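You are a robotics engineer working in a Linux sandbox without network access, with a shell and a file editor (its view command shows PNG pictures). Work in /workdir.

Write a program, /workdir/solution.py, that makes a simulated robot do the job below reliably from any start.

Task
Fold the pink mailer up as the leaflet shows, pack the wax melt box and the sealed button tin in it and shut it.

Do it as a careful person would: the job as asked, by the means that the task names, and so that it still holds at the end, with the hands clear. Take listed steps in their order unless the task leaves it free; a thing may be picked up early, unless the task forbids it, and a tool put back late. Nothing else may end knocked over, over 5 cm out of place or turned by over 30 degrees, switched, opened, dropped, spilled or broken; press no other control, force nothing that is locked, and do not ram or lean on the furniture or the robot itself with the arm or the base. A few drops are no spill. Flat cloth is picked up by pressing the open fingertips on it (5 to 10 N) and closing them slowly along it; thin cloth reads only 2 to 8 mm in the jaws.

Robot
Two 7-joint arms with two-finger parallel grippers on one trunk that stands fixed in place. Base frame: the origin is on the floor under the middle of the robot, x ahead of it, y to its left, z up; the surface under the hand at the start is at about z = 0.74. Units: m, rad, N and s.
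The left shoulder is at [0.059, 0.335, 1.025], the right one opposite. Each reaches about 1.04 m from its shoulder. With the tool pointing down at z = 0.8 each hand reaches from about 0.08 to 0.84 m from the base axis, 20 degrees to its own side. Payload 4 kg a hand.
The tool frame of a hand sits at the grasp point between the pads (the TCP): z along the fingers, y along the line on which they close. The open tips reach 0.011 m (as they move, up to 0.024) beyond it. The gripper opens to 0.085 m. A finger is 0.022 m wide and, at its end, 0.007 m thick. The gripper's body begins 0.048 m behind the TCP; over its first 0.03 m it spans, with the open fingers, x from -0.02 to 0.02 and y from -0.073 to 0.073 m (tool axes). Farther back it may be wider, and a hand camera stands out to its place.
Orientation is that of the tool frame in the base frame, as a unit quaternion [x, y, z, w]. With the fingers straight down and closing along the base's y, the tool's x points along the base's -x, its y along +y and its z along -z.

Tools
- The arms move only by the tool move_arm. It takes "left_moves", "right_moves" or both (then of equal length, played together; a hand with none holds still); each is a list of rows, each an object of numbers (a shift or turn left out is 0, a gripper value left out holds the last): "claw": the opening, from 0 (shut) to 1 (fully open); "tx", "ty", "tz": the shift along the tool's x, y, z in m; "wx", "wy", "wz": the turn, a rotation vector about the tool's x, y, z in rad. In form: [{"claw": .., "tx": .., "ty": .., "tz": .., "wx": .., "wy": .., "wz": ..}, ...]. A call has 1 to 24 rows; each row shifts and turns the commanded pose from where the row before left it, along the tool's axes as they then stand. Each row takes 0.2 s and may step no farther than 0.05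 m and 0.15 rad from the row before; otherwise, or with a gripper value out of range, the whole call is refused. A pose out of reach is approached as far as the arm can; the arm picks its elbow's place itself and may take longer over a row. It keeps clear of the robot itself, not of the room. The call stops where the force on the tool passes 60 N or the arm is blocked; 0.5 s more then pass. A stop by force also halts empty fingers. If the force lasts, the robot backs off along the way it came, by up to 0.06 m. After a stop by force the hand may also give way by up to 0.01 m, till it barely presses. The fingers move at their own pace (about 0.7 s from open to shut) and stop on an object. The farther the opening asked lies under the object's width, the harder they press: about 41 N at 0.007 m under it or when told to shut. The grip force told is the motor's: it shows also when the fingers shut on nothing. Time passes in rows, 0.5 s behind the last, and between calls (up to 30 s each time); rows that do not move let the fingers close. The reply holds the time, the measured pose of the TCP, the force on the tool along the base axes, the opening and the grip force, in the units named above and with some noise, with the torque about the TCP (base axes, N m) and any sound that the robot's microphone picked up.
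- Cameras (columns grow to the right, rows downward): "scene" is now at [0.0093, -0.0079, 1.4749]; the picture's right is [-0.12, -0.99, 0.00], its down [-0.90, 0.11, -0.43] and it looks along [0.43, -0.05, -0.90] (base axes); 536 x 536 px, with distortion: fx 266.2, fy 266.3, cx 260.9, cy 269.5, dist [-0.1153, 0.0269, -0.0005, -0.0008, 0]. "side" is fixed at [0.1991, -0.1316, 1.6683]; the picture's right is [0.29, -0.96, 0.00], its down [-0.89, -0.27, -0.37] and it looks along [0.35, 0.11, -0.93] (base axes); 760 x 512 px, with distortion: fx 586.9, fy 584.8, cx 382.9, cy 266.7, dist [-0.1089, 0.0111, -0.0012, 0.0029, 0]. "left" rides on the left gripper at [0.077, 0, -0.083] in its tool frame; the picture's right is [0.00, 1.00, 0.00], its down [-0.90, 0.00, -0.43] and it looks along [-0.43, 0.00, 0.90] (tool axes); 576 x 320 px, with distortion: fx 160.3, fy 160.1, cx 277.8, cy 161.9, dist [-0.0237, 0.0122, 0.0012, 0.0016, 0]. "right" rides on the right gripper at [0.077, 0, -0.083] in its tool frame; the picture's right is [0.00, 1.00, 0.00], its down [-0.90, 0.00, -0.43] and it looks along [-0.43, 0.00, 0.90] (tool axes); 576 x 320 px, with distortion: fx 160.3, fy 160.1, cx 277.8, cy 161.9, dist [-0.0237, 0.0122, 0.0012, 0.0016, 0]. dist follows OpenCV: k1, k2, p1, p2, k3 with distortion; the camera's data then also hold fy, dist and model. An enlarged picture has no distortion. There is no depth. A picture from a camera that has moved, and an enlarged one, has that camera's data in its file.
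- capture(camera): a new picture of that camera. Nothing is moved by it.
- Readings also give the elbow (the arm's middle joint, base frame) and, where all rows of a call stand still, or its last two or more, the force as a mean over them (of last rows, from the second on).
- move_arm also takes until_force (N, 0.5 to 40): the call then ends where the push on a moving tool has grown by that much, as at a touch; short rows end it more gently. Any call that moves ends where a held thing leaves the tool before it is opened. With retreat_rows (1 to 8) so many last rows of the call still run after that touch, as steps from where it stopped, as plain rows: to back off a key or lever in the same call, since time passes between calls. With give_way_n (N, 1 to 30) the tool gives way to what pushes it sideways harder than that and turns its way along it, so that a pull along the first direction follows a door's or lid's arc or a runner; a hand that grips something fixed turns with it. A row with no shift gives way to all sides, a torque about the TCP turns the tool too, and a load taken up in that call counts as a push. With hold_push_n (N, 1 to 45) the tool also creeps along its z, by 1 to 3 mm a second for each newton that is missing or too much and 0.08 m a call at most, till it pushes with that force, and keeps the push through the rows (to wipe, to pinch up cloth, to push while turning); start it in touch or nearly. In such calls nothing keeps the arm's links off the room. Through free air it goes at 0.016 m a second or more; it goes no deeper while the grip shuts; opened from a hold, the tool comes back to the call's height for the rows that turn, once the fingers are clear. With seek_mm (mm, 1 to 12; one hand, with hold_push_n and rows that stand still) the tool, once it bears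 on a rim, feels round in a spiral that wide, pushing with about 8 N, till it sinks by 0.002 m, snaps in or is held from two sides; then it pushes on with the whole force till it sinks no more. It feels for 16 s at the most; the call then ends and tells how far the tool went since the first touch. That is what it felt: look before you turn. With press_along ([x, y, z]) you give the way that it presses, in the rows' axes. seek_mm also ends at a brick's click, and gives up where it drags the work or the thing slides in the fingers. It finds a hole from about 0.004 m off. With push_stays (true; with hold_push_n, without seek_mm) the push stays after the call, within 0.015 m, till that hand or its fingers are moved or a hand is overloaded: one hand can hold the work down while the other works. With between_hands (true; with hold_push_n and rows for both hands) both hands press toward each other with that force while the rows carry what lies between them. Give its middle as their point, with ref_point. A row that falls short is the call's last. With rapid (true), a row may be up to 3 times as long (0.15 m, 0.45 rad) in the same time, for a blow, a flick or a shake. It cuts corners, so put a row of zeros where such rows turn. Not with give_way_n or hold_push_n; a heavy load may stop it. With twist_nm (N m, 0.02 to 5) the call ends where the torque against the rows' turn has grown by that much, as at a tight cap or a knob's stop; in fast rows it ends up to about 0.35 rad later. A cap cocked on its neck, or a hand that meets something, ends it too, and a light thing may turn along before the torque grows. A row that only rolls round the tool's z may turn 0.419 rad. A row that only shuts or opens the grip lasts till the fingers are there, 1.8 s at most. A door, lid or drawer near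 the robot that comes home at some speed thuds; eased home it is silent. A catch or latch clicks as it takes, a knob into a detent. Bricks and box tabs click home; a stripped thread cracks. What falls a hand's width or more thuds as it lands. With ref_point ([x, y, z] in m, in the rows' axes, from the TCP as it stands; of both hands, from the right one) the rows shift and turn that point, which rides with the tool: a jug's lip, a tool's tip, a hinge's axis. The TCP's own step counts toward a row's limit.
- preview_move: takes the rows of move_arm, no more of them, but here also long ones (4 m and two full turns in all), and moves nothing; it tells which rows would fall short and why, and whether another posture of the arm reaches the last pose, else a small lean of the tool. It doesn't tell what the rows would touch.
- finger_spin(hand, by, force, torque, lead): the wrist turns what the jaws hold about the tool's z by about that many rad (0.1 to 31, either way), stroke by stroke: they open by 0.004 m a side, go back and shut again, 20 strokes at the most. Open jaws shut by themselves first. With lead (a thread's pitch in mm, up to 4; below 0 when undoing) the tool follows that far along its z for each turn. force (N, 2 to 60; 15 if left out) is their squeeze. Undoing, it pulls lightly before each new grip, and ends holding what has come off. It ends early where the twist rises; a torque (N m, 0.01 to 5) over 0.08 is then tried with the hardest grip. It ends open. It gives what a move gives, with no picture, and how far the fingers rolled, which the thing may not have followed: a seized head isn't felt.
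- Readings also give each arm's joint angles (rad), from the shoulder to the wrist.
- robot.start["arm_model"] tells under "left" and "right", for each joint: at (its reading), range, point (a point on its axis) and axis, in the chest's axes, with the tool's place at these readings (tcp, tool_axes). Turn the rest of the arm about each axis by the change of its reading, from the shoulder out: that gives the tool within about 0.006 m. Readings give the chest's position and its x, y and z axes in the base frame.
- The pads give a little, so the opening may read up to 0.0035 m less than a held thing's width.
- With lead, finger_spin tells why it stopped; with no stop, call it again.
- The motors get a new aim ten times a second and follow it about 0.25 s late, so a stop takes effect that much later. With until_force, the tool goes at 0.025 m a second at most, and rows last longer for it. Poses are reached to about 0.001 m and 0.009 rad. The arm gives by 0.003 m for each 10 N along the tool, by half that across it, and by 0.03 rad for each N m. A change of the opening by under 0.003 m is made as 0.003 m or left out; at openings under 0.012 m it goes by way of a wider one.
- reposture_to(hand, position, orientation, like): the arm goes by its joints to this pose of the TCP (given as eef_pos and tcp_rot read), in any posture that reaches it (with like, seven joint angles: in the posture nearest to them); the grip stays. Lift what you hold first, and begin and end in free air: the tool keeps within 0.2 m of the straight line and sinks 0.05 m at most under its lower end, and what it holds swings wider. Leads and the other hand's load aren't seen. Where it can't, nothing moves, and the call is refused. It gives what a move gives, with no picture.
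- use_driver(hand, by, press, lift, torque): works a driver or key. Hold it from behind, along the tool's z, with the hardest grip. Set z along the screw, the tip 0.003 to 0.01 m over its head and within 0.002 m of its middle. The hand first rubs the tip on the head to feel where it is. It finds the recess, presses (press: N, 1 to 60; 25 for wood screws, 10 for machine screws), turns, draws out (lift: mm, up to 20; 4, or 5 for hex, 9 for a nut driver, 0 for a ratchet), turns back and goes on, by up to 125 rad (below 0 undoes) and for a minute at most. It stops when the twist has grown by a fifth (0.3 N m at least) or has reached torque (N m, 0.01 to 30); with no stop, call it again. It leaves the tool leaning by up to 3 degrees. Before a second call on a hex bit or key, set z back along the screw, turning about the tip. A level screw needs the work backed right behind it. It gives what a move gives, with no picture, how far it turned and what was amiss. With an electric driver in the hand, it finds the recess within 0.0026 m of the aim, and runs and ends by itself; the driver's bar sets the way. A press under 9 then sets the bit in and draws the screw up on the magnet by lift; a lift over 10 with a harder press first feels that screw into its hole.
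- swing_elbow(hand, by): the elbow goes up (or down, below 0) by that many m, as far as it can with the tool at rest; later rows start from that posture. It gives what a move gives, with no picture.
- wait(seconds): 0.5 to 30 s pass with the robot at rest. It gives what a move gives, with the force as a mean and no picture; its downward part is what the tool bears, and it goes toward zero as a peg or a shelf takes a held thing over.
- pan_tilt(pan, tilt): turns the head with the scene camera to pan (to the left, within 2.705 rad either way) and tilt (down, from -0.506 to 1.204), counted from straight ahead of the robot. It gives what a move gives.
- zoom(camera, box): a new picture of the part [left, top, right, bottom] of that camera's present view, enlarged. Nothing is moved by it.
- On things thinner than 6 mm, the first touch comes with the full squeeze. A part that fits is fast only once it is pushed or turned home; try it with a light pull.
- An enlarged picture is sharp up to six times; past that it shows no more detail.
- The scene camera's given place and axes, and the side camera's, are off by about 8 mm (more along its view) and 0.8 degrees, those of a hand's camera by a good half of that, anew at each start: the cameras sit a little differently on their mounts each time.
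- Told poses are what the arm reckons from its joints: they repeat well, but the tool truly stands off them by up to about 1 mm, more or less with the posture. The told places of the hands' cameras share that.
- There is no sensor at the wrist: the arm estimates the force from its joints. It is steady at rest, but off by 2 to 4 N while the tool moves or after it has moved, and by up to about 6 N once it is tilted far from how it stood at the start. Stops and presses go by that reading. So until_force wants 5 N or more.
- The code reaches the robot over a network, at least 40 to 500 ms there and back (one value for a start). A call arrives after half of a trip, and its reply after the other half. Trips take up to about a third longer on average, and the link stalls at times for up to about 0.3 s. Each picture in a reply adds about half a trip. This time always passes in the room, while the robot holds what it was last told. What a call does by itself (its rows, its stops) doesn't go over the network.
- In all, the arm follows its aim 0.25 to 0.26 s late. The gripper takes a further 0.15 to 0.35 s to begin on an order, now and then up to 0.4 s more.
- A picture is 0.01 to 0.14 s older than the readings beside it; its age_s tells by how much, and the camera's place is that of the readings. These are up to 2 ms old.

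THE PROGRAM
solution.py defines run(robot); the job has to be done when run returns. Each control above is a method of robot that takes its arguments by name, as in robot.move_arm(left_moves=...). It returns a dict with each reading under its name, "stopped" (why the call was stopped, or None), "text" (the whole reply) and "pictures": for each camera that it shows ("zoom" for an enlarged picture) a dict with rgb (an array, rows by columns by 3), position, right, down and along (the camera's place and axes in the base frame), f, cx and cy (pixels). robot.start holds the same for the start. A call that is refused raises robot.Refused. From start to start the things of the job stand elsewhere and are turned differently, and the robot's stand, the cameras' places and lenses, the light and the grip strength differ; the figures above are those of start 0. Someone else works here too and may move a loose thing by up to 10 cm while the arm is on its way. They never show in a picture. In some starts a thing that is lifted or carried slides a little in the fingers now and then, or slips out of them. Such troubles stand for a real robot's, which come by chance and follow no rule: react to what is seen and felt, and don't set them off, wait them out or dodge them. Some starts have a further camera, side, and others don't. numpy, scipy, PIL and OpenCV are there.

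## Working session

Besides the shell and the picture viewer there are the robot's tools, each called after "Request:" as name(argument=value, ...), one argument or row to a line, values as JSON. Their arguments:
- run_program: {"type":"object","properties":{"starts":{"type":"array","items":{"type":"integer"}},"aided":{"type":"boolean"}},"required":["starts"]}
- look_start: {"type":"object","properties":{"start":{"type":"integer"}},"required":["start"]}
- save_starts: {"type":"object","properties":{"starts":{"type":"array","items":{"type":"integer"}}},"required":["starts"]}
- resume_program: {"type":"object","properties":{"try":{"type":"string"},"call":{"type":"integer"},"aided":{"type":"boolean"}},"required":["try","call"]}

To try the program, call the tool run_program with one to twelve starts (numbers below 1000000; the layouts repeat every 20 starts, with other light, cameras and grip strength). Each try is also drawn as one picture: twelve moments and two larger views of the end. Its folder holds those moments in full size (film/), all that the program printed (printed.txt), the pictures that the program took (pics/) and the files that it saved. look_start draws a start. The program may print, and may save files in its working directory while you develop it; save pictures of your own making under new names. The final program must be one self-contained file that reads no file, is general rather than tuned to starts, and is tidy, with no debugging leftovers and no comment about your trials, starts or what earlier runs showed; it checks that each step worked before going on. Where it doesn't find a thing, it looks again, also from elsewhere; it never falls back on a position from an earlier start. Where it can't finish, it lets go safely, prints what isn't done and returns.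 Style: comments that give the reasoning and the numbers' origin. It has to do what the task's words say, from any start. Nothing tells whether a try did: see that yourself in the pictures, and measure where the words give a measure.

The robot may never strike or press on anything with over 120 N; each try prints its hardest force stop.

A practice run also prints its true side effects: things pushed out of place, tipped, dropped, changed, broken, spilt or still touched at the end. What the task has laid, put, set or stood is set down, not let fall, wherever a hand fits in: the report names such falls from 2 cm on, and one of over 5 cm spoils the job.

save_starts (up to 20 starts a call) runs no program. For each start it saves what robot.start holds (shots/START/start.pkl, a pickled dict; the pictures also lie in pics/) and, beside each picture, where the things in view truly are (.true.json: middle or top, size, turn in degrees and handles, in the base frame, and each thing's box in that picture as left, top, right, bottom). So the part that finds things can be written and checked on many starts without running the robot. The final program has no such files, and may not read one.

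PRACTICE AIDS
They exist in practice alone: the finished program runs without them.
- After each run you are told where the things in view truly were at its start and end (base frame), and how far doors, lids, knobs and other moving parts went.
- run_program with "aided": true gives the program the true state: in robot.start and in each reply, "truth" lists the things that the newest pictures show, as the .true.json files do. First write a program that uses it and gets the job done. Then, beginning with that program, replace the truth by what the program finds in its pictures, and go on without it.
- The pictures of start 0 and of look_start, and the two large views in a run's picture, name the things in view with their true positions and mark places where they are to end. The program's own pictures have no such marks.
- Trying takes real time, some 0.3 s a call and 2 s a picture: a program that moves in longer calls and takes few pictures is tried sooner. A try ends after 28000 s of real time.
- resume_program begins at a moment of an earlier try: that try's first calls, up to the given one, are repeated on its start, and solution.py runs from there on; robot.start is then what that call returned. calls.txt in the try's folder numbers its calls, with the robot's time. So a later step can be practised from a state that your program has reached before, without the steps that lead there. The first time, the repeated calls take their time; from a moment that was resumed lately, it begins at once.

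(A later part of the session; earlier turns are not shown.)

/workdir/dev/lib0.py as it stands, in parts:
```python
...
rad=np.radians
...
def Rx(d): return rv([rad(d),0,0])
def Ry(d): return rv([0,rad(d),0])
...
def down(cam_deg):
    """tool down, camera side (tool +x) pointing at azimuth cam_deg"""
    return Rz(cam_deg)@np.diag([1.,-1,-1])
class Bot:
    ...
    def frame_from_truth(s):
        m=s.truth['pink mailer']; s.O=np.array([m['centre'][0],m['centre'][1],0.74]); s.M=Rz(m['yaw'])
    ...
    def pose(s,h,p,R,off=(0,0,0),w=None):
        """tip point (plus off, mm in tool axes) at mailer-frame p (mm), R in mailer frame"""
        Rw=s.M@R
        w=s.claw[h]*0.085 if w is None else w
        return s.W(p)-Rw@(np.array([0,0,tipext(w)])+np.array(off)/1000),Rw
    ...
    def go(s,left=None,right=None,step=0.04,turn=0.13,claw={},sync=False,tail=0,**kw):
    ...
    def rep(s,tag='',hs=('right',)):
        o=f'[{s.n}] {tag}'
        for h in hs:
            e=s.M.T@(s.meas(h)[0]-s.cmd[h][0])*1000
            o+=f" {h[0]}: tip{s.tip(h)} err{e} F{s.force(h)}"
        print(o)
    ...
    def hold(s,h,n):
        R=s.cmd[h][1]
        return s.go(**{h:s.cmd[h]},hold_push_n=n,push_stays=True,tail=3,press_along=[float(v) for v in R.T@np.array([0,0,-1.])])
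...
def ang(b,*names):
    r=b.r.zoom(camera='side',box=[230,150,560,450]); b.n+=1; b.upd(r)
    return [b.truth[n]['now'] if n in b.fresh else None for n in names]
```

View /workdir/dev/v.png

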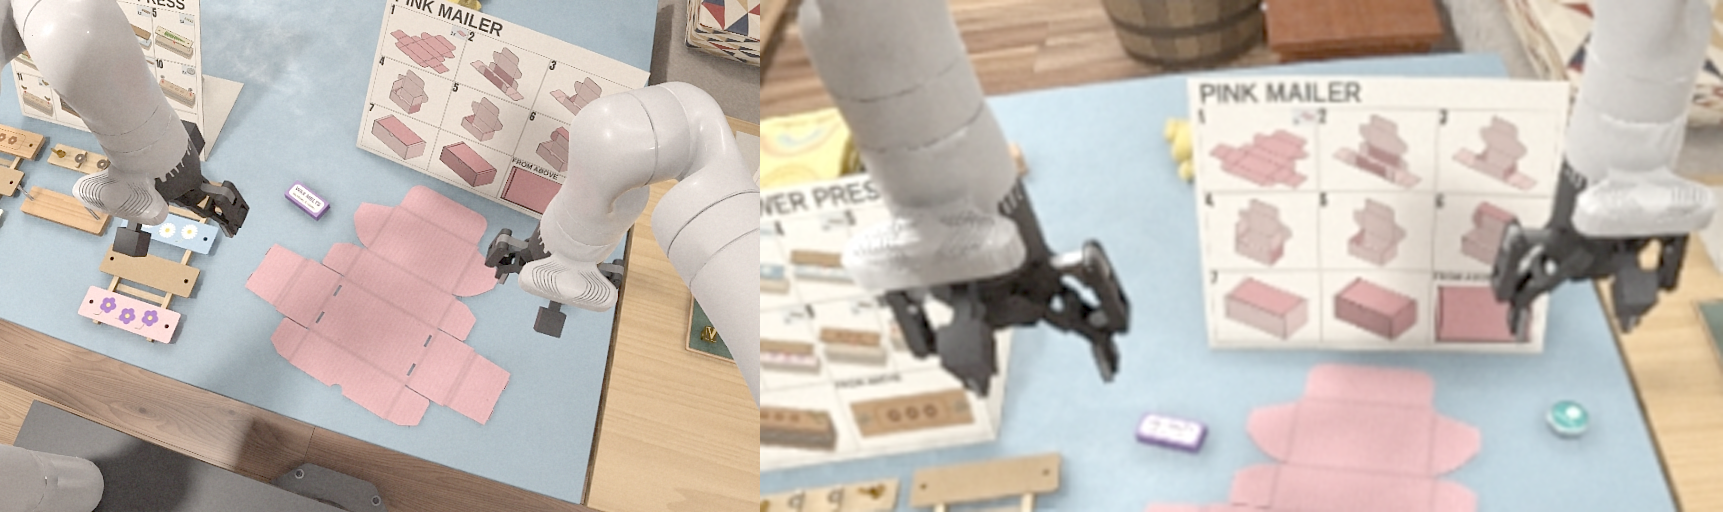

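```bash
cd /workdir; cat > dev/rep.py <<'E'
"""my own rough model of mailer + two floating hands, built from measurements"""
import numpy as np, mujoco, cv2, pickle, copy
from scipy.spatial.transform import Rotation as Rot
TH=2.7
def rect(x0,x1,y0,y1): return [(x0,y0),(x1,y0),(x1,y1),(x0,y1)]
def mir(ps,sx=1,sy=1): return [[(x*sx,y*sy) for x,y in p] for p in ps]
P={'base':(None,(0,0),None,0,[rect(-83.5,83.5,-52.6,52.6)]+[q for s in(-1,1) for q in mir([rect(88.5,93.3,-52.6,52.6),rect(83.5,88.5,-52.6,-38),rect(83.5,88.5,-16,16),rect(83.5,88.5,38,52.6)],s)]),
 'front wall':('base',(0,-52.6),(-1,0),180,[rect(-90,-11,-117.5,-52.6),rect(11,90,-117.5,-52.6),rect(-11,11,-106.5,-52.6)]),
 'back wall':('base',(0,52.6),(1,0),180,[rect(-90,90,52.6,117.6)]),
 'lid':('back wall',(0,117.6),(1,0),164,[rect(-82,82,117.6,218.9)]),
 'tuck flap':('lid',(0,218.9),(1,0),153,[[(-76.5,218.9),(76.5,218.9),(76.5,258),(72,269),(60,277),(-60,277),(-72,269),(-76.5,258)]])}
EAR=[(89.9,55),(133,55),(137,59),(137,100),(113,115),(89.9,116.3)]
for n,s in(('left',-1),('right',1)):
    P[n+' front ear']=('front wall',(s*89.9,-85.8),(0,-s),61,mir([EAR],s,-1)); P[n+' back ear']=('back wall',(s*89.9,85.8),(0,-s),61,mir([EAR],s))
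    P[n+' outer wall']=('base',(s*93.3,0),(0,-s),105,mir([[(93.3,-51),(99,-53),(158.3,-53),(158.3,53),(99,53),(93.3,51)]],s))
    P[n+' wall top']=(n+' outer wall',(s*158.3,0),(0,-s),98,mir([rect(158.3,165,-49,49)],s))
    P[n+' inner wall']=(n+' wall top',(s*165,0),(0,-s),98,mir([[(165,-49),(227,-46.5),(227,46.5),(165,49)]]+[[(227,c-10),(230,c-8),(230,c+8),(227,c+10)] for c in(-27,27)],s))
    P[n+' lid wing']=('lid',(s*82,166.8),(0,-s),93,mir([[(82,120),(100,125),(112,135),(136,165),(136,193),(82,213)]],s))
def f(v): return ' '.join('%.5f'%x for x in v)
def mm(*v): return f(np.array(v)/1000)
def hand(h):
    def link(n,a,b,t,w):
        a=np.array(a,float);b=np.array(b,float);d=b-a;L=np.hypot(*d);c=(a+b)/2
        return f'<geom name="{h}.{n}" class="h" type="box" pos="{mm(0,*c)}" size="{mm(w,t/2,L/2+t/3)}" euler="{-np.arctan2(d[0],d[1])} 0 0"/>'
    x=f'<body name="{h}" gravcomp="1"><freejoint name="{h}"/><inertial pos="0 0 0" mass="2" diaginertia=".03 .03 .03"/>'
    x+=f'<geom name="{h}.body" class="h" type="cylinder" pos="{mm(0,0,-108)}" size="{mm(39,33)}"/><geom name="{h}.palm" class="h" type="box" pos="{mm(0,0,-78)}" size="{mm(30,32,14)}"/>'
    x+=f'<geom name="{h}.wrist" class="h" type="capsule" fromto="{mm(0,0,-180,0,0,-310)}" size=".044" rgba=".8 .8 .8 1"/><geom name="{h}.vis" class="h" type="box" pos="{mm(58,0,-160)}" size="{mm(16,47,16)}" rgba=".8 .8 .8 1"/>'
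    x+=f'<geom name="{h}.cam" class="h" type="box" pos="{mm(82,0,-94)}" size="{mm(14,14,12)}" euler="0 -.44 0"/><geom name="{h}.stalk" class="h" type="capsule" fromto="{mm(35,0,-100,80,0,-95)}" size=".005"/>'
    for k,e in(('a',0),('b',np.pi)):
        x+=f'<body euler="0 0 {e}" pos="{mm(0,0,-138.4)}" gravcomp="1"><body pos="{mm(0,30.6,54.9)}" gravcomp="1"><joint name="{h}{k}o" class="f"/>'+link(k+'drv',(0,0),(31.5,-4.1),13,12)+link(k+'cpl',(31.5,-4.1),(37.6,43.5),12,13.5)+'</body>'
        x+=f'<body pos="{mm(0,13.2,60.9)}" gravcomp="1"><joint name="{h}{k}" class="f"/>'+link(k+'link',(0,0),(37,44),11,19.5)
        x+=f'<body pos="{mm(0,37,44)}" gravcomp="1"><joint name="{h}{k}f" class="f"/><geom name="{h}.{k}fol" class="h" type="mesh" mesh="fol"/><geom name="{h}.{k}pad" class="h" type="box" pos="{mm(0,-4.4,25.75)}" size="{mm(11,3.1,18.75)}" rgba=".4 .4 .4 1"/></body></body></body>'
    return x+'</body>'
def build(mu_t,mu_c,mu_f,items):
    A='<mesh name="fol" vertex="%s"/>'%' '.join(mm(s*w,y,z) for s in(-1,1) for y,z,w in((-4,-4,12.5),(-4,37,11),(4.8,36.5,11),(5,12,11),(9,5,12.5),(22,-4,12.5),(21,-11,12.5)))
    A=A.replace('XX','')
    A='<mesh name="fol" vertex="%s"/>'%' '.join(mm(s*w,y,z) for s in(-1,1) for y,z,w in((-4,8,11),(-4,37,11),(3.5,36.5,11),(5,34,11),(5,8,11)))
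    A+='<mesh name="fol2" vertex="%s"/>'%' '.join(mm(s*w,y,z) for s in(-1,1) for y,z,w in((-4,-4,12.5),(-4,10,11),(5,12,11),(22,-4,12.5),(21,-11,12.5)))
    def body(n):
        nonlocal A
        par,piv,ax,L,polys=P[n]; pp=P[par][1] if par else (0,0)
        x=f'<body name="{n}" pos="{mm(piv[0]-pp[0],piv[1]-pp[1],0)}">'+(f'<joint name="{n}" axis="{ax[0]} {ax[1]} 0" damping="{L*6e-5}" armature="2e-5"/>' if par else '<freejoint name="base"/>')
        for i,p in enumerate(polys):
            A+=f'<mesh name="{n}{i}" vertex="%s"/>'%' '.join(mm(u-piv[0],v-piv[1],z) for u,v in p for z in(-TH/2,TH/2))
            x+=f'<geom name="{n}#{i}" type="mesh" mesh="{n}{i}" density="165" friction="{mu_c}" rgba=".9 .5 .55 1"/>'
        return x+''.join(body(k) for k in P if P[k][0]==n)+'</body>'
    B=body('base'); H=''
    for h in('left','right'):
        t=hand(h)
        for k in'ab': t=t.replace(f'<geom name="{h}.{k}fol"',f'<geom name="{h}.{k}heel" class="h" type="mesh" mesh="fol2"/><geom name="{h}.{k}fol"')
        H+=t
    I='<body name="wax melt box"><freejoint name="wax"/><geom name="wax#" type="box" size=".039 .018 .0085" mass=".04" friction=".5" rgba=".5 .2 .7 1"/></body><body name="sealed button tin"><freejoint name="tin"/><geom name="tin#" type="cylinder" size=".024 .0085" mass=".04" friction=".5" rgba=".1 .6 .6 1"/></body>'
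    E=''.join(f'<joint joint1="{h}{k}o" joint2="{h}{k}" solref=".003 1" solimp=".99 .999 .001"/><joint joint1="{h}{k}f" joint2="{h}{k}" polycoef="0 -1 0 0 0" solref=".003 1" solimp=".99 .999 .001"/>' for h in('left','right') for k in'ab')+''.join(f'<joint joint1="{h}a" joint2="{h}b" solref=".003 1" solimp=".99 .999 .001"/>' for h in('left','right'))
    U=''.join(f'<position name="{h}" joint="{h}a" kp="50" kv="1.5" forcerange="-4.6 4.6"/>' for h in('left','right'))
    x=f'''<mujoco><compiler angle="radian"/><option timestep=".001" integrator="implicitfast" cone="elliptic" impratio="10"/>
<default><geom solref=".003 1" solimp=".97 .995 .001"/><default class="h"><geom friction="{mu_f}" rgba=".2 .2 .2 1" mass=".02" contype="2" conaffinity="1"/></default><default class="f"><joint axis="1 0 0" armature=".003" damping=".05"/></default></default>
<asset>{A}</asset><worldbody><geom name="table" type="plane" size="2 2 1" pos="0 0 .74" friction="{mu_t}" priority="1" rgba=".5 .65 .8 1"/>{B}{H}{I}</worldbody><equality>{E}</equality><actuator>{U}</actuator></mujoco>'''
    m=mujoco.MjModel.from_xml_string(x)
    for g in range(m.ngeom):
        n=m.geom(g).name
        if n.startswith('left.'): m.geom_contype[g]=2; m.geom_conaffinity[g]=5
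        if n.startswith('right.'): m.geom_contype[g]=4; m.geom_conaffinity[g]=3
    for b in range(m.nbody):
        gs=[g for g in range(m.ngeom) if m.geom_bodyid[g]==b]
        if gs: m.body_contype[b]=np.bitwise_or.reduce(m.geom_contype[gs]); m.body_conaffinity[b]=np.bitwise_or.reduce(m.geom_conaffinity[gs])
    return m
Q0=np.arctan2(37,44)
def q_of(w): return Q0-np.arcsin(np.clip((w*500-5.7)/57.5,-1,1))
def w_of(q): return (57.5*np.sin(Q0-q)+5.7)/500
class Refused(Exception): pass
class Rep:
    Refused=Refused
    def __init__(s,xy=(.43,0),yaw=-90,ang={},k=.28/180,keep=.6,y=12,mu_t=.3,mu_c=.4,mu_f=.75,log=True):
        s.m=m=build(mu_t,mu_c,mu_f,0); s.d=d=mujoco.MjData(m); s.keep=keep; s.y=np.radians(y); s.log=log
        s.N=[n for n in P if n!='base']; s.ja=np.array([m.joint(n).qposadr[0] for n in s.N])
        for n in s.N: m.jnt_stiffness[m.joint(n).id]=k*P[n][3]
        s.rest=np.radians([ang.get(n,0) for n in s.N]); s.anchor=np.zeros(len(s.N)); s.dir=np.sign(s.rest); s.held=np.zeros(len(s.N))
        d.qpos[s.ja]=s.rest
        d.joint('base').qpos[:]=[*xy,.74+TH/2000,np.cos(np.radians(yaw/2)),0,0,np.sin(np.radians(yaw/2))]
        d.joint('wax').qpos[:3]=[.64,.25,.7485]; d.joint('tin').qpos[:3]=[.6,-.3,.7485]
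        R=np.diag([-1.,1,-1]); s.cmd={'left':[np.array([.43,.27,1.05]),R],'right':[np.array([.45,-.27,1.05]),R]}; s.claw={'left':1.,'right':1.}; s.w={'left':.085,'right':.085}
        for h in s.cmd: d.joint(h).qpos[:]=[*s.cmd[h][0],0,0,1,0]
        s.F={h:np.zeros(3) for h in s.cmd}; s.stay={}; s.con={}; s.frames=[]; s.film=None
        mujoco.mj_forward(m,d); s.run(.2,{}); s.start=s.reply(True)
    def save(s): return copy.deepcopy({k:v for k,v in s.__dict__.items() if k not in('m','d')}),s.d.qpos.copy(),s.d.time
    def load(s,st):
        s.__dict__.update(copy.deepcopy(st[0])); s.d.qpos[:]=st[1]; s.d.qvel[:]=0; s.d.time=st[2]; mujoco.mj_forward(s.m,s.d); s.run(.02,{}); s.start=s.reply(True)
    def run(s,T,tg,until=None):
        m,d=s.m,s.d; n=max(1,int(round(T/.004))); c0={h:list(s.cmd[h]) for h in tg}
        dw={h:Rot.from_matrix(c0[h][1].T@tg[h][1]).as_rotvec() for h in tg}
        Rs={h:c0[h][1]@Rot.from_rotvec(np.outer(np.arange(1,n+1)/n,dw[h])).as_matrix() for h in tg}
        for i in range(n):
            for j,h in enumerate(('left','right')):
                v=np.zeros(3)
                if h in tg: s.cmd[h]=[c0[h][0]+(tg[h][0]-c0[h][0])*(i+1)/n,Rs[h][i]]; v=(tg[h][0]-c0[h][0])/T
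                b=d.body(h); R=b.xmat.reshape(3,3); e=s.cmd[h][0]-b.xpos; q=d.joint(h).qvel
                E=s.cmd[h][1]@R.T; er=np.array([E[2,1]-E[1,2],E[0,2]-E[2,0],E[1,0]-E[0,1]])/2
                F=1900*e+130*(v-q[:3]); s.F[h]=.9*s.F[h]-.1*F
                d.xfrc_applied[b.id]=[*F,*(33*er-2*(R@q[3:]-(s.cmd[h][1]@dw[h]/T if h in tg else 0)))]
                s.w[h]+=np.clip(s.claw[h]*.085-(.007 if s.claw[h]==0 else 0)-s.w[h],-.0005,.0005); d.ctrl[j]=q_of(s.w[h])
            th=d.qpos[s.ja]; e=th-s.rest; on=np.abs(e)>s.y; sg=np.sign(e)
            flip=on&(sg!=s.dir); s.anchor[flip]=s.rest[flip]; s.dir[flip]=sg[flip]; s.held[flip]=0
            new=s.anchor+s.keep*(1+.1*s.held)*(th-s.anchor-sg*s.y); up=on&((new-s.rest)*sg>0)
            near=on&((s.anchor+s.keep*1.1*(th-s.anchor-sg*s.y)-s.rest)*sg>0)
            s.held[near]=np.minimum(1,s.held[near]+.004/8); s.rest[up]=new[up]; m.qpos_spring[s.ja]=s.rest
            mujoco.mj_step(m,d,4)
            if s.log and i%5==0: s.contacts()
            if s.film and d.time>=s.film[0]: s.film[0]+=s.film[1]; s.snap()
            for h in tg:
                if np.linalg.norm(s.F[h])>60: return 'force'
                if until and h in until[1]:
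                    u=tg[h][0]-c0[h][0]
                    if np.linalg.norm(u)>1e-6 and -(s.F[h]-until[1][h])@u/np.linalg.norm(u)>until[0]: return 'the push grew by as much as was asked'
    def contacts(s):
        m,d=s.m,s.d; F=np.zeros(6); acc={}
        for i in range(d.ncon):
            a,b=sorted((m.geom(d.contact[i].geom1).name.split('#')[0],m.geom(d.contact[i].geom2).name.split('#')[0]),key=lambda n:'.' not in n)
            if '.' not in a and 'table' in(a,b): continue
            mujoco.mj_contactForce(m,d,i,F); acc[a,b]=acc.get((a,b),0)+F[0]
        for k,v in acc.items(): s.con[k]=max(s.con.get(k,0),v)
    def report(s,lim=.4):
        sh=lambda n:n.replace('right','R').replace('left','L').replace(' wall','').replace(' ','')
        o=', '.join(f'{sh(a)}-{sh(b)} {v:.0f}' for (a,b),v in sorted(s.con.items()) if v>lim); s.con={}
        print('    C:',o); print('    A:',', '.join(f'{sh(n)} {np.degrees(s.d.qpos[a]):.0f}/{np.degrees(r):.0f}' for n,a,r in zip(s.N,s.ja,s.rest) if max(abs(s.d.qpos[a]),abs(r))>.03),'| base',np.round(s.d.body('base').xpos*1000,1),np.round(Rot.from_matrix(s.d.body('base').xmat.reshape(3,3)).as_euler('ZYX',degrees=True),1))
    def reply(s,truth=False,stopped=None):
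        d=s.d; r=dict(stopped=stopped,text='',time_s=d.time,pictures={})
        for h in s.cmd:
            r[h+'_eef_pos']=d.body(h).xpos.copy(); r[h+'_tcp_rot']=d.body(h).xquat[[1,2,3,0]].copy(); r[h+'_ft_force']=s.F[h].copy(); r[h+'_opening']=max(0,w_of(d.joint(h+'a').qpos[0]))
        if truth:
            R=d.body('base').xmat.reshape(3,3)
            r['truth']=[dict(name='pink mailer',centre=d.body('base').xpos.copy(),yaw=np.degrees(np.arctan2(R[1,0],R[0,0])))]+[dict(name='pink mailer '+n,now=round(float(np.degrees(d.qpos[a])),1),pivot=d.body(n).xpos.copy()) for n,a in zip(s.N,s.ja)]
            for n in('wax melt box','sealed button tin'):
                R=d.body(n).xmat.reshape(3,3); r['truth'].append(dict(name=n,centre=d.body(n).xpos.copy(),yaw=np.degrees(np.arctan2(R[1,0],R[0,0]))))
        return r
    def capture(s,**k): s.run(.1,{}); return s.reply(True)
    zoom=capture
    def wait(s,seconds): s.run(seconds,{}); return s.reply()
    def move_arm(s,left_moves=None,right_moves=None,until_force=None,hold_push_n=None,push_stays=False,press_along=None):
        rows={h:r for h,r in(('left',left_moves),('right',right_moves)) if r}; st=None; F0={h:s.F[h].copy() for h in rows}
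        if hold_push_n:
            for _ in range(200):
                tg={}
                for h in rows:
                    u=s.cmd[h][1]@np.array(press_along or[0,0,1.]); miss=hold_push_n+s.F[h]@u; tg[h]=(s.cmd[h][0]+u*np.clip(miss*1e-4,-.001,.001),s.cmd[h][1])
                s.run(.04,tg)
                if abs(miss)<1: break
        for i in range(len(next(iter(rows.values())))):
            tg={}; T=.2
            for h in rows:
                r=rows[h][i]; t=np.array([r.get(k,0) for k in('tx','ty','tz')]); w=np.array([r.get(k,0) for k in('wx','wy','wz')])
                if np.linalg.norm(t)>.0501 or np.linalg.norm(w)>.1501: raise Refused('row too long')
                if 'claw' in r:
                    if not t.any() and not w.any(): T=max(T,.2+abs(r['claw']-s.claw[h])*.7)
                    s.claw[h]=r['claw']
                tg[h]=(s.cmd[h][0]+s.cmd[h][1]@t,s.cmd[h][1]@Rot.from_rotvec(w).as_matrix())
                if until_force: T=max(T,np.linalg.norm(t)/.025)
            st=s.run(T,tg,(until_force,F0) if until_force else None)
            if st:
                for h in rows: s.cmd[h]=[s.d.body(h).xpos.copy(),s.d.body(h).xmat.reshape(3,3).copy()]
                break
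        s.run(.25,{}); return s.reply(stopped=st)
    def view(s,az,el,at=(0,10,60),span=420,W=400,H=330):
        m,d=s.m,s.d; az,el=np.radians([az,el]); M=Rot.from_euler('z',-90,degrees=True).as_matrix()
        u=M@np.array([np.cos(el)*np.cos(az),np.cos(el)*np.sin(az),np.sin(el)]); c=np.array([*d.body('base').xpos[:2],.74])+M@np.array(at)/1000
        r=np.cross([0,0,1],u); r/=np.linalg.norm(r); v=np.cross(u,r); D=1.5; o=c+u*D
        X,Y=np.meshgrid((np.arange(W)-W/2)*span/W/1000,(H/2-np.arange(H))*span/W/1000)
        vec=(-u*D+X[...,None]*r+Y[...,None]*v).reshape(-1,3); vec/=np.linalg.norm(vec,axis=1)[:,None]
        g=np.zeros(W*H,np.int32); t=np.zeros(W*H); nr=np.zeros(W*H*3)
        mujoco.mj_multiRay(m,d,o,vec.ravel(),None,1,-1,g,t,nr,W*H,10.)
        sh=.55+.45*np.abs(nr.reshape(-1,3)@(u*.6+v*.64+r*.48)); im=(m.geom_rgba[g,:3]*sh[:,None]*255+20).clip(0,255).reshape(H,W,3)
        b=m.geom_bodyid[g].reshape(H,W); im[(b!=np.roll(b,1,0))|(b!=np.roll(b,1,1))]*=.45
        return im[:,:,::-1].astype(np.uint8).copy()
    cam=dict(az=-40,el=25)
    def snap(s,**k):
        im=s.view(**{**s.cam,**k}); cv2.putText(im,'%.1f'%s.d.time,(4,14),0,.45,(255,255,255)); s.frames.append(im)
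    def sheet(s,name='dev/v.png',cols=4):
        fr=s.frames+[s.frames[0]*0]*(-len(s.frames)%cols); cv2.imwrite(name,np.vstack([np.hstack(fr[i:i+cols]) for i in range(0,len(fr),cols)])); s.frames=[]
E
cat > dev/t1.py <<'E'
import sys,time; sys.path.insert(0,'dev')
from rep import Rep
from lib0 import *
r=Rep(); b=Bot(r); b.frame_from_truth(); t0=time.time()
RL=Ry(-15)@Rx(-10)@down(90); X=45
b.go(left=[b.pose('left',[-50,40,45],RL),b.pose('left',[-50,40,9],RL)],right=b.pose('right',[X,-130,30],down(0),w=0),claw={'left':0.5,'right':0})
b.hold('left',35); r.report(); r.snap()
def e(a,pre): return b.pose('right',[X,-52.6-(65-pre)*np.cos(rad(a))-6.2,max(-.7,(65-pre)*np.sin(rad(a))-.7)],down(0))
b.go(right=[e(0,-6),e(0,10)],step=.01); r.report(); b.rep(); r.snap()
b.go(right=[e(a,10) for a in range(4,49,4)]); r.report(); b.rep(); r.snap()
b.go(right=b.pose('right',[X,-150,60],down(0))); r.report(); r.snap(); r.sheet()
print(time.time()-t0,r.d.time)
E
python3 dev/t1.py
```

```text
  >> 
  >> 
    C: L.bpad-base 42
    A:  | base [430.    0.  741.4] [-90.  -0.  -0.]
  >> 
    C: L.bpad-base 35, R.apad-front 8, R.apad-table 1, R.bpad-front 2
    A:  | base [432.1  -0.6 741.4] [-88.9  -0.   -0. ]
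[4]  r: tip[  47.5 -117.8   -0.4] err[ 2.4 -3.9  0.3] F[ 4.6 -7.4  0.6]
  >> 
    C: L.bpad-base 34, R.apad-front 7, R.bpad-front 2
    A: front 42/19 | base [433.7  -1.1 741.3] [-88.  -0.  -0.]
[5]  r: tip[ 47.1 -99.8  42.5] err[ 2.1 -4.   2.3] F[ 3.9 -7.7  4.4]
  >> 
    C: L.bpad-base 34, R.apad-front 2
    A: front 18/19 | base [433.7  -1.1 741.4] [-88.  -0.  -0.]
4.2354161739349365 12.047999999998762
```

```bash
cd /workdir; cat > dev/ik.py <<'E'
import numpy as np, pickle
from scipy.spatial.transform import Rotation as Rot
S=pickle.load(open('/workdir/shots/0/start.pkl','rb'))
def rod(a,t):
    K=np.array([[0,-a[2],a[1]],[a[2],0,-a[0]],[-a[1],a[0],0]]); return np.eye(3)+np.sin(t)*K+(1-np.cos(t))*K@K
class Arm:
    def __init__(s,h):
        m=S['arm_model'][h]; s.at=np.array(m['at']); s.lim=np.array(m['range']); s.pt=np.array(m['point'])+[0,0,1.025]; s.ax=np.array(m['axis']); s.ax/=np.linalg.norm(s.ax,axis=1)[:,None]
        s.tcp=np.array(m['tcp'])+[0,0,1.025]; s.R=np.array(m['tool_axes']).T; s.q=s.at.copy(); s.lo=s.q.copy(); s.hi=s.q.copy(); s.err=0
    def fk(s,q):
        R=np.eye(3);t=np.zeros(3);A=[];Pp=[]
        for i in range(7):
            A.append(R@s.ax[i]);Pp.append(R@s.pt[i]+t); r=rod(s.ax[i],q[i]-s.at[i]); t=t+R@(s.pt[i]-r@s.pt[i]); R=R@r
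        return R@s.tcp+t,R@s.R,np.array(A),np.array(Pp)
    def track(s,p,R,n=4):
        for _ in range(n):
            p0,R0,A,Pp=s.fk(s.q); e=np.r_[p-p0,.3*Rot.from_matrix(R@R0.T).as_rotvec()]; J=np.vstack([np.cross(A,p0-Pp).T,.3*A.T])
            Ji=J.T@np.linalg.inv(J@J.T+1e-4*np.eye(6)); u=(s.q-s.lim.mean(1))/(np.ptp(s.lim,axis=1)/2)
            g=-.3*u**9; g[2]+=.05*(-.9-s.q[2])
            s.q=np.clip(s.q+np.clip(Ji@e+(np.eye(7)-Ji@J)@g,-.3,.3),s.lim[:,0],s.lim[:,1])
        s.err=max(s.err,np.linalg.norm(e)); s.lo=np.minimum(s.lo,s.q); s.hi=np.maximum(s.hi,s.q)
    def note(s):
        o=''.join(f' j{i+1}={v:.2f}' for i in range(7) for v,l in((s.lo[i],s.lim[i,0]),(s.hi[i],s.lim[i,1])) if abs(v-l)<.2)+(f' ERR{s.err*1000:.0f}' if s.err>.004 else '')
        s.lo=s.q.copy(); s.hi=s.q.copy(); s.err=0; return o
E
python3 - <<'E'
import re
t=open('/workdir/dev/rep.py').read()
t=t.replace("from scipy.spatial.transform import Rotation as Rot\n","from scipy.spatial.transform import Rotation as Rot\nfrom ik import Arm\n",1)
t=t.replace("s.F={h:np.zeros(3) for h in s.cmd};","s.arm={h:Arm(h) for h in s.cmd}; [(s.arm[h].track(*s.cmd[h],n=20),s.arm[h].note()) for h in s.cmd]; s.F={h:np.zeros(3) for h in s.cmd};")
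t=t.replace("                if until_force: T=max","                if s.log: s.arm[h].track(*tg[h])\n                if until_force: T=max")
t=t.replace("print('    C:',o);","print('    C:',o,*[f'[{h}{n}]' for h in s.arm if (n:=s.arm[h].note())]);")
t=t.replace("if np.linalg.norm(t)>.0501 or np.linalg.norm(w)>.1501:","if np.linalg.norm(t)>.0501 or np.linalg.norm(w)>(.1501 if np.hypot(*w[:2])+np.linalg.norm(t)>1e-6 else .42):")
open('/workdir/dev/rep.py','w').write(t)
E
cat > dev/core.py <<'E'
import numpy as np, cv2
from scipy.spatial.transform import Rotation as Rot
np.set_printoptions(precision=1,suppress=True,linewidth=200)
HANDS=('left','right'); OTHER={'left':'right','right':'left'}; SIGN={'left':-1,'right':1}
def sin(d): return np.sin(np.radians(d))
def cos(d): return np.cos(np.radians(d))
def rv(v): return Rot.from_rotvec(v).as_matrix()
def Rx(d): return rv([np.radians(d),0,0])
def Ry(d): return rv([0,np.radians(d),0])
def Rz(d): return rv([0,0,np.radians(d)])
def span(a,b,step): return np.linspace(a,b,max(1,int(np.ceil(abs(b-a)/step)))+1)[1:]
def tipext(w): return 11+np.sqrt(57.5**2-(w/2-5.6)**2)-44
def down(az): return Rz(az)@np.diag([1.,-1,-1])
def T(R=np.eye(3),p=(0,0,0)):
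    M=np.eye(4); M[:3,:3]=R; M[:3,3]=p; return M
def about(R,p): return T(R,np.asarray(p,float)-R@p)
inv=np.linalg.inv
def tool(p,R,off=(0,0,0),w=0):
    """TCP pose with the fingertips' midpoint (+off, tool axes) at p"""
    return T(R,np.asarray(p,float)-R@(np.array([0,0,tipext(w)])+off))
MX=np.diag([-1.,1,1,1]); MY=np.diag([1.,-1,1,1])
def mirror(M,s): return M if s>0 else MX@M@MY
class Bot:
    def __init__(s,robot):
        s.r=robot; s.last=robot.start; s.truth={}; s.upd(robot.start); s.F=np.eye(4)
        s.cmd={h:s.meas(h) for h in HANDS}; s.w={h:s.last[h+'_opening']*1000 for h in HANDS}; s.n=0
    def upd(s,r):
        s.fresh=[]
        for t in r.get('truth') or []:
            k=t['name'].replace('pink mailer ',''); s.truth[k]=t; s.fresh.append(k)
    def meas(s,h): return T(Rot.from_quat(s.last[h+'_tcp_rot']).as_matrix(),np.array(s.last[h+'_eef_pos'])*1000)
    def at(s,h): return inv(s.F)@s.meas(h)
    def aim(s,h): return inv(s.F)@s.cmd[h]
    def tip(s,h,off=(0,0,0)): return (s.at(h)@np.r_[np.array([0,0,tipext(s.last[h+'_opening']*1000)])+off,1])[:3]
    def force(s,h): return s.F[:3,:3].T@np.array(s.last[h+'_ft_force'])
    def go(s,paths,step=45,turn=8,grip={},tail=0,**kw):
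        paths={h:[s.F@M for M in (p if isinstance(p,list) else [p])] for h,p in paths.items()}
        rows={h:[] for h in paths}; cur={h:s.cmd[h] for h in paths}
        for i in range(max(map(len,paths.values()))):
            tg={h:p[min(i,len(p)-1)] for h,p in paths.items()}
            d={h:(tg[h][:3,3]-cur[h][:3,3],Rot.from_matrix(cur[h][:3,:3].T@tg[h][:3,:3]).as_rotvec()) for h in paths}
            n=max(1,*(int(np.ceil(max(np.linalg.norm(t)/step,np.degrees(np.linalg.norm(w))/turn)-1e-6)) for t,w in d.values()))
            for h,(t,w) in d.items():
                for k in range(n):
                    u=(cur[h][:3,:3]@rv(w*k/n)).T@t/n/1000
                    rows[h].append(dict(zip(('tx','ty','tz','wx','wy','wz'),map(float,(*u,*w/n)))))
                cur[h]=tg[h]
        for h in paths:
            rows[h]+=[dict(tx=0.) for _ in range(tail)]
            if h in grip: rows[h][0]['claw']=float(np.clip(grip[h]/85,0,1)); s.w[h]=grip[h]
        for i in range(0,len(rows[h]),24):
            r=s.last=s.r.move_arm(**{h+'_moves':rows[h][i:i+24] for h in rows},**kw); s.n+=1
            extra=[l for l in r['text'].split('\n') if l and not l.startswith(('time_s','left_','right_','left joints allow','right joints allow','chest','head','stopped in'))]
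            if extra: print('  >>',' | '.join(extra)[:300])
            if r['stopped']:
                if 'as much as was asked' not in r['stopped']: print('  STOP',r['stopped'][:110])
                break
        for h in paths: s.cmd[h]=s.meas(h) if (r['stopped'] or 'hold_push_n' in kw) else cur[h]
        return r
    def grip(s,**k): return s.go({h:s.aim(h) for h in k},grip=k)
    def press(s,h,n):
        return s.go({h:s.aim(h)},hold_push_n=n,push_stays=True,tail=3,press_along=[float(v) for v in -s.cmd[h][2,:3]])
    def unpress(s,h,up=40):
        M=T(p=(0,0,up))@s.at(h)
        for _ in range(4):
            s.cmd[h]=s.meas(h); s.go({h:M},step=15); s.cmd[h]=s.meas(h)
            if abs(s.at(h)[2,3]-M[2,3])<8: break
    def rep(s,tag='',hs=HANDS):
        print(f"[{s.n} {s.last['time_s']:.0f}s] {tag}",*(f"{h[0]}: tip{s.tip(h)} e{s.at(h)[:3,3]-s.aim(h)[:3,3]} F{s.force(h)} w{s.last[h+'_opening']*1000:.1f}" for h in hs))
        if hasattr(s.r,'report'): s.r.report(); s.r.snap()
    def look(s,cam='side',name=None,fit=False):
        r=s.r.capture(camera=cam); s.n+=1; s.upd(r)
        m=s.truth['pink mailer']
        if fit: s.F=T(Rz(m['yaw']),[m['centre'][0]*1000,m['centre'][1]*1000,740])
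        if not hasattr(s.r,'report'): print('   mailer',(inv(s.F)@[*np.array(m['centre'])*1000,1])[:3],m['yaw'],m.get('tilt'),{k.replace('right','R').replace('left','L'):s.truth[k]['now'] for k in sorted(s.fresh) if abs(s.truth[k].get('now',0))>1.5})
E
cat > dev/steps.py <<'E'
HZ=1.35
def front_wall(b,X=30):
    RL=Rx(-20)@down(90); R=down(-90)
    def edge(a,pre): return tool([X,-52.6-(65-pre)*cos(a),HZ+(65-pre)*sin(a)],R,(-11,0,-2))
    def face(a,r=53): return tool([X,-52.6-r*cos(a)-HZ*sin(a),HZ+r*sin(a)-HZ*cos(a)],R,(-11,0,0))
    b.go({'left':[tool([-10,40,200],down(0),w=85),tool([-10,40,60],RL,w=85),tool([-10,40,9],RL,w=85)],'right':[T(p=(100,-30,200))@edge(0,-8),T(p=(0,0,50))@edge(0,-8),T(p=(0,0,10))@edge(0,-8)]},grip={'left':85,'right':0})
    b.press('left',35); b.rep('hold')
    b.go({'right':[edge(0,-8),edge(0,10)]},step=8); b.rep('preload')
    b.go({'right':[edge(a,10) for a in span(0,60,5)]}); b.rep('lifted')
    b.go({'right':[face(a) for a in (90,*span(90,140,8))]},step=10,tail=8); b.rep('over')
    b.go({'right':[face(100),T(p=(0,-50,20))@face(90),T(p=(100,-50,150))@face(90)]},step=25)
    b.unpress('left',90); b.rep('done')
def wall_pose(s,x=-30,lean=25):
    """holder's pinch on the front wall"""
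    return mirror(T(Ry(-lean)@down(180),[x,-52.6,52]),s)
def take_wall(b,s,rest=75):
    h=OTHER['right' if s>0 else 'left']; P=wall_pose(s)
    Q=about(Rx((90-rest)*.7),[0,-52.6,HZ])@P
    b.go({h:[Q@T(p=(0,0,-90)),Q@T(p=(0,0,-45)),Q]},grip={h:50})
    b.grip(**{h:0}); b.go({h:P}); b.rep('wall held',(h,))
def back_wall(b,tilt=18,lay=-45,top=144):
    P=wall_pose(1)
    def see(f): return about(Ry(-f),[-110,0,0])
    def roll(d): return about(Rx(d),[0,-52.6,HZ])
    W=T(Ry(90)@down(90),[104,172,HZ])
    def lid(a,l): return about(Rx(a),[0,52.6,HZ])@about(Rx(l),[0,117.6,HZ])
    W0=see(tilt)@W
    b.go({'right':[tool([250,50,220],down(180)),tool([250,172,200],Ry(30)@down(90)),W0@T(p=(0,0,-75))]},grip={'right':50})
    b.go({'left':see(tilt)@roll(8)@P},turn=4); b.rep('see-saw')
    b.go({'right':W0},step=20); b.rep('in'); b.grip(right=0); b.rep('wing held')
    A=span(0,top,8); f=np.interp(A,[0,48],[tilt,0]); l=np.interp(A,[0,56,top],[0,0,lay]); d=np.interp(A,[0,48,90,top],[8,0,0,13])
    L=[see(f[i])@roll(d[i])@P for i in range(len(A))]; Rr=[see(f[i])@lid(A[i],l[i])@W for i in range(len(A))]
    for i,j in((0,6),(6,12),(12,len(A))):
        b.go({'left':L[i:j],'right':Rr[i:j]},turn=8.5,step=20); b.rep(A[j-1])
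    b.r.wait(seconds=6)
    A=span(top,86,10); u=np.linspace(0,1,len(A)+1)[1:]
    b.go({'left':[roll(13*(1-v))@P for v in u],'right':[lid(a,lay*(1-.52*v))@W for a,v in zip(A,u)]},turn=8.5)
    b.grip(right=50); b.go({'right':b.aim('right')@T(p=(0,0,-80))}); b.rep('released')
E
cat > dev/t1.py <<'E'
import sys,time,pickle; sys.path.insert(0,'dev')
from rep import Rep
exec(open('dev/core.py').read()); exec(open('dev/steps.py').read())
r=Rep(); b=Bot(r); b.look(fit=True)
front_wall(b); b.look(fit=True); take_wall(b,1); back_wall(b); r.sheet()
pickle.dump(r.save(),open('dev/s_back.pkl','wb'))
E
time python3 dev/t1.py
```

```text
[4 8s] hold l: tip[-10.   40.    6.4] e[0. 0. 0.] F[ 0.  -0.6 33.6] w86.6 r: tip[  30.  -136.6    9.4] e[0. 0. 0.] F[-0.  0. -0.] w0.0
    C: L.apad-base 17, L.bpad-base 17
    A:  | base [430.    0.  741.4] [-90.  -0.  -0.]
[5 10s] preload l: tip[-10.2  42.3   6.4] e[-0.2  2.3 -0.1] F[-0.5  3.8 33.4] w86.9 r: tip[  30.9 -125.7   -0.4] e[ 0.9 -6.9  0.3] F[  1.7 -13.1   0.5] w0.0
    C: L.apad-base 18, L.bpad-base 19, R.apad-front 7, R.bpad-front 8, R.bpad-table 3
    A:  | base [432.5  -0.1 741.4] [-89.6  -0.   -0. ]
[6 12s] lifted l: tip[-10.3  42.3   6.4] e[-0.3  2.2 -0.2] F[-0.5  3.6 33.2] w87.1 r: tip[ 30.5 -97.5  54.1] e[ 0.5 -6.3  7.1] F[  0.9 -12.   13.5] w0.0
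    C: L.apad-base 17, L.bpad-base 17, R.apad-front 9, R.bpad-front 9
    A: front 56/27 | base [432.8  -0.1 741.3] [-89.5  -0.   -0. ]
[7 16s] over l: tip[-10.2  41.9   6.4] e[-0.2  1.8 -0.2] F[-0.4  2.8 33.2] w87.1 r: tip[ 30.  -25.5  41.1] e[-0.  -1.6  4.7] F[-0.  -3.1  8.8] w0.0
    C: base-Lfrontear 35, base-Rfrontear 35, Lfrontear-Louter 8, L.apad-base 17, L.bpad-base 17, Rfrontear-Router 8, R.apad-front 13, R.bpad-front 20
    A: front 132/78, Lfrontear -9/0, Rfrontear -9/0 | base [432.8  -0.1 741.3] [-89.5  -0.   -0. ]
[10 21s] done l: tip[-10.2  41.3  95.5] e[0. 0. 0.] F[ 0. -0. -0.] w85.0 r: tip[ 130.  -114.9  204.4] e[0. 0. 0.] F[ 0. -0. -0.] w0.0
    C: base-Lfrontear 28, base-Rfrontear 28, Lfrontear-Louter 5, L.apad-base 18, L.bpad-base 18, Rfrontear-Router 5, R.afol-front 1, R.apad-front 4, R.bpad-front 6
    A: front 78/78 | base [432.6  -0.1 741.3] [-89.5  -0.    0. ]
[14 25s] wall held l: tip[-19.7 -52.6  30.1] e[-0.  -0.   0.2] F[ 0.  -0.   0.4] w2.6
    C: L.apad-front 40, L.bpad-front 41
    A: front 90/78 | base [432.8  -0.1 741.5] [-89.5   0.   -0.1]
[17 33s] see-saw l: tip[-33.  -56.8  58.1] e[ 0.6 -0.2  2.3] F[ 1.  -0.4  4.1] w2.5 r: tip[144.3 172.   84.1] e[ 0. -0.  0.] F[ 0. -0.  0.] w50.0
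    C: Lfrontear-Louter 12, L.apad-front 43, L.bpad-front 44 [left j4=2.39]
    A: front 82/78, Louter 2/0, Ltop 11/0, Llidwing 2/0 | base [432.5   8.5 775.4] [-88.9 -13.2   0. ]
[18 34s] in l: tip[-33.4 -56.6  56.3] e[ 0.  -0.   0.3] F[ 0.  -0.1  0.4] w2.5 r: tip[ 73.  172.   60.9] e[-0. -0. -0.] F[0. 0. 0.] w50.0
    C: Lfrontear-Louter 7, L.apad-front 43, L.bpad-front 43 [left j4=2.39]
    A: front 82/78, back -2/0, Ltop 6/0, Linner 4/0, Llidwing 2/0 | base [432.7   9.8 773.1] [-88.7 -12.   -0. ]
[19 35s] wing held l: tip[-33.5 -56.7  56.3] e[-0.1 -0.1  0.2] F[-0.3 -0.2  0.4] w2.5 r: tip[ 70.1 172.1  59.6] e[ 0.1  0.1 -0.3] F[ 0.3  0.2 -0.5] w2.4
    C: Lfrontear-Louter 2, L.apad-front 42, L.bpad-front 48, R.apad-Rlidwing 60, R.bpad-Rlidwing 60 [left j4=2.39]
    A: front 84/78, lid -4/0, Ltop 6/0, Linner 5/0, Rlidwing 6/0 | base [432.6  10.5 775.2] [-88.6 -12.1   2.3]
[20 37s] 48.0 l: tip[-21.7 -53.8  32.3] e[-2.4 -1.3  2.2] F[-4.5 -2.5  4.1] w2.5 r: tip[ 81.7 133.7  90. ] e[2.1 1.3 0. ] F[3.9 2.5 0. ] w2.3
    C: Lfrontear-Louter 1, L.apad-front 50, L.bpad-front 49, Rfrontear-Router 10, R.apad-Rlidwing 66, R.bpad-Rlidwing 64 [left j4=2.39]
    A: front 92/78, back 43/19, lid 4/0 | base [431.5   3.7 745.7] [-88.9   1.5   2. ]
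[21 39s] 96.0 l: tip[-21.3 -55.4  30. ] e[-1.7 -2.   0.1] F[-3.2 -3.8  0.1] w2.6 r: tip[ 81.3  61.5 119.2] e[1.6 2.  0.6] F[3.  3.9 1.1] w1.9
    C: L.apad-front 46, L.bpad-front 51, Rfrontear-Router 2, R.apad-Rlidwing 323, R.bpad-Rlidwing 320
    A: front 90/78, back 89/49, lid -14/-2 | base [430.3   1.8 743.4] [-89.6   0.4   1.5]
[22 40s] 144.0 l: tip[-21.3 -62.8  28.7] e[-1.7 -3.4 -0.5] F[-3.1 -6.5 -0.8] w2.4 r: tip[81.3 -4.7 95.5] e[1.6 3.7 2.2] F[2.9 7.  4.1] w0.5
    C: base-Lbackear 38, base-Rbackear 38, Lbackear-Louter 7, L.apad-front 50, L.bpad-front 54, Rbackear-Router 7, R.apad-lid 26, R.apad-Rlidwing 181, R.bpad-Rlidwing 174 [left j4=2.34]
    A: front 78/78, back 132/76, lid -33/-13, Lbackear -9/0, Rbackear -9/0 | base [428.    0.7 741.6] [-90.4   0.1   0.1]
[25 49s] released l: tip[-19.7 -52.6  30.2] e[-0.  -0.   0.2] F[-0.  -0.   0.4] w2.5 r: tip[162.9  80.6 115.3] e[0. 0. 0.] F[-0.1  0.  -0. ] w50.0
    C: base-Lbackear 30, base-Rbackear 30, Lbackear-Louter 6, L.apad-front 49, L.bpad-front 57, Rbackear-Router 6, R.apad-lid 22, R.apad-Rlidwing 325, R.blink-Rlidwing 28, R.bpad-lid 25, R.bpad-Rlidwing 317 [left j4=2.34]
    A: front 89/78, back 75/77, lid -17/-16 | base [432.7   0.4 741.9] [-89.5   0.   -0.6]
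real	0m19.997s
user	0m20.004s
sys	0m0.092s
```

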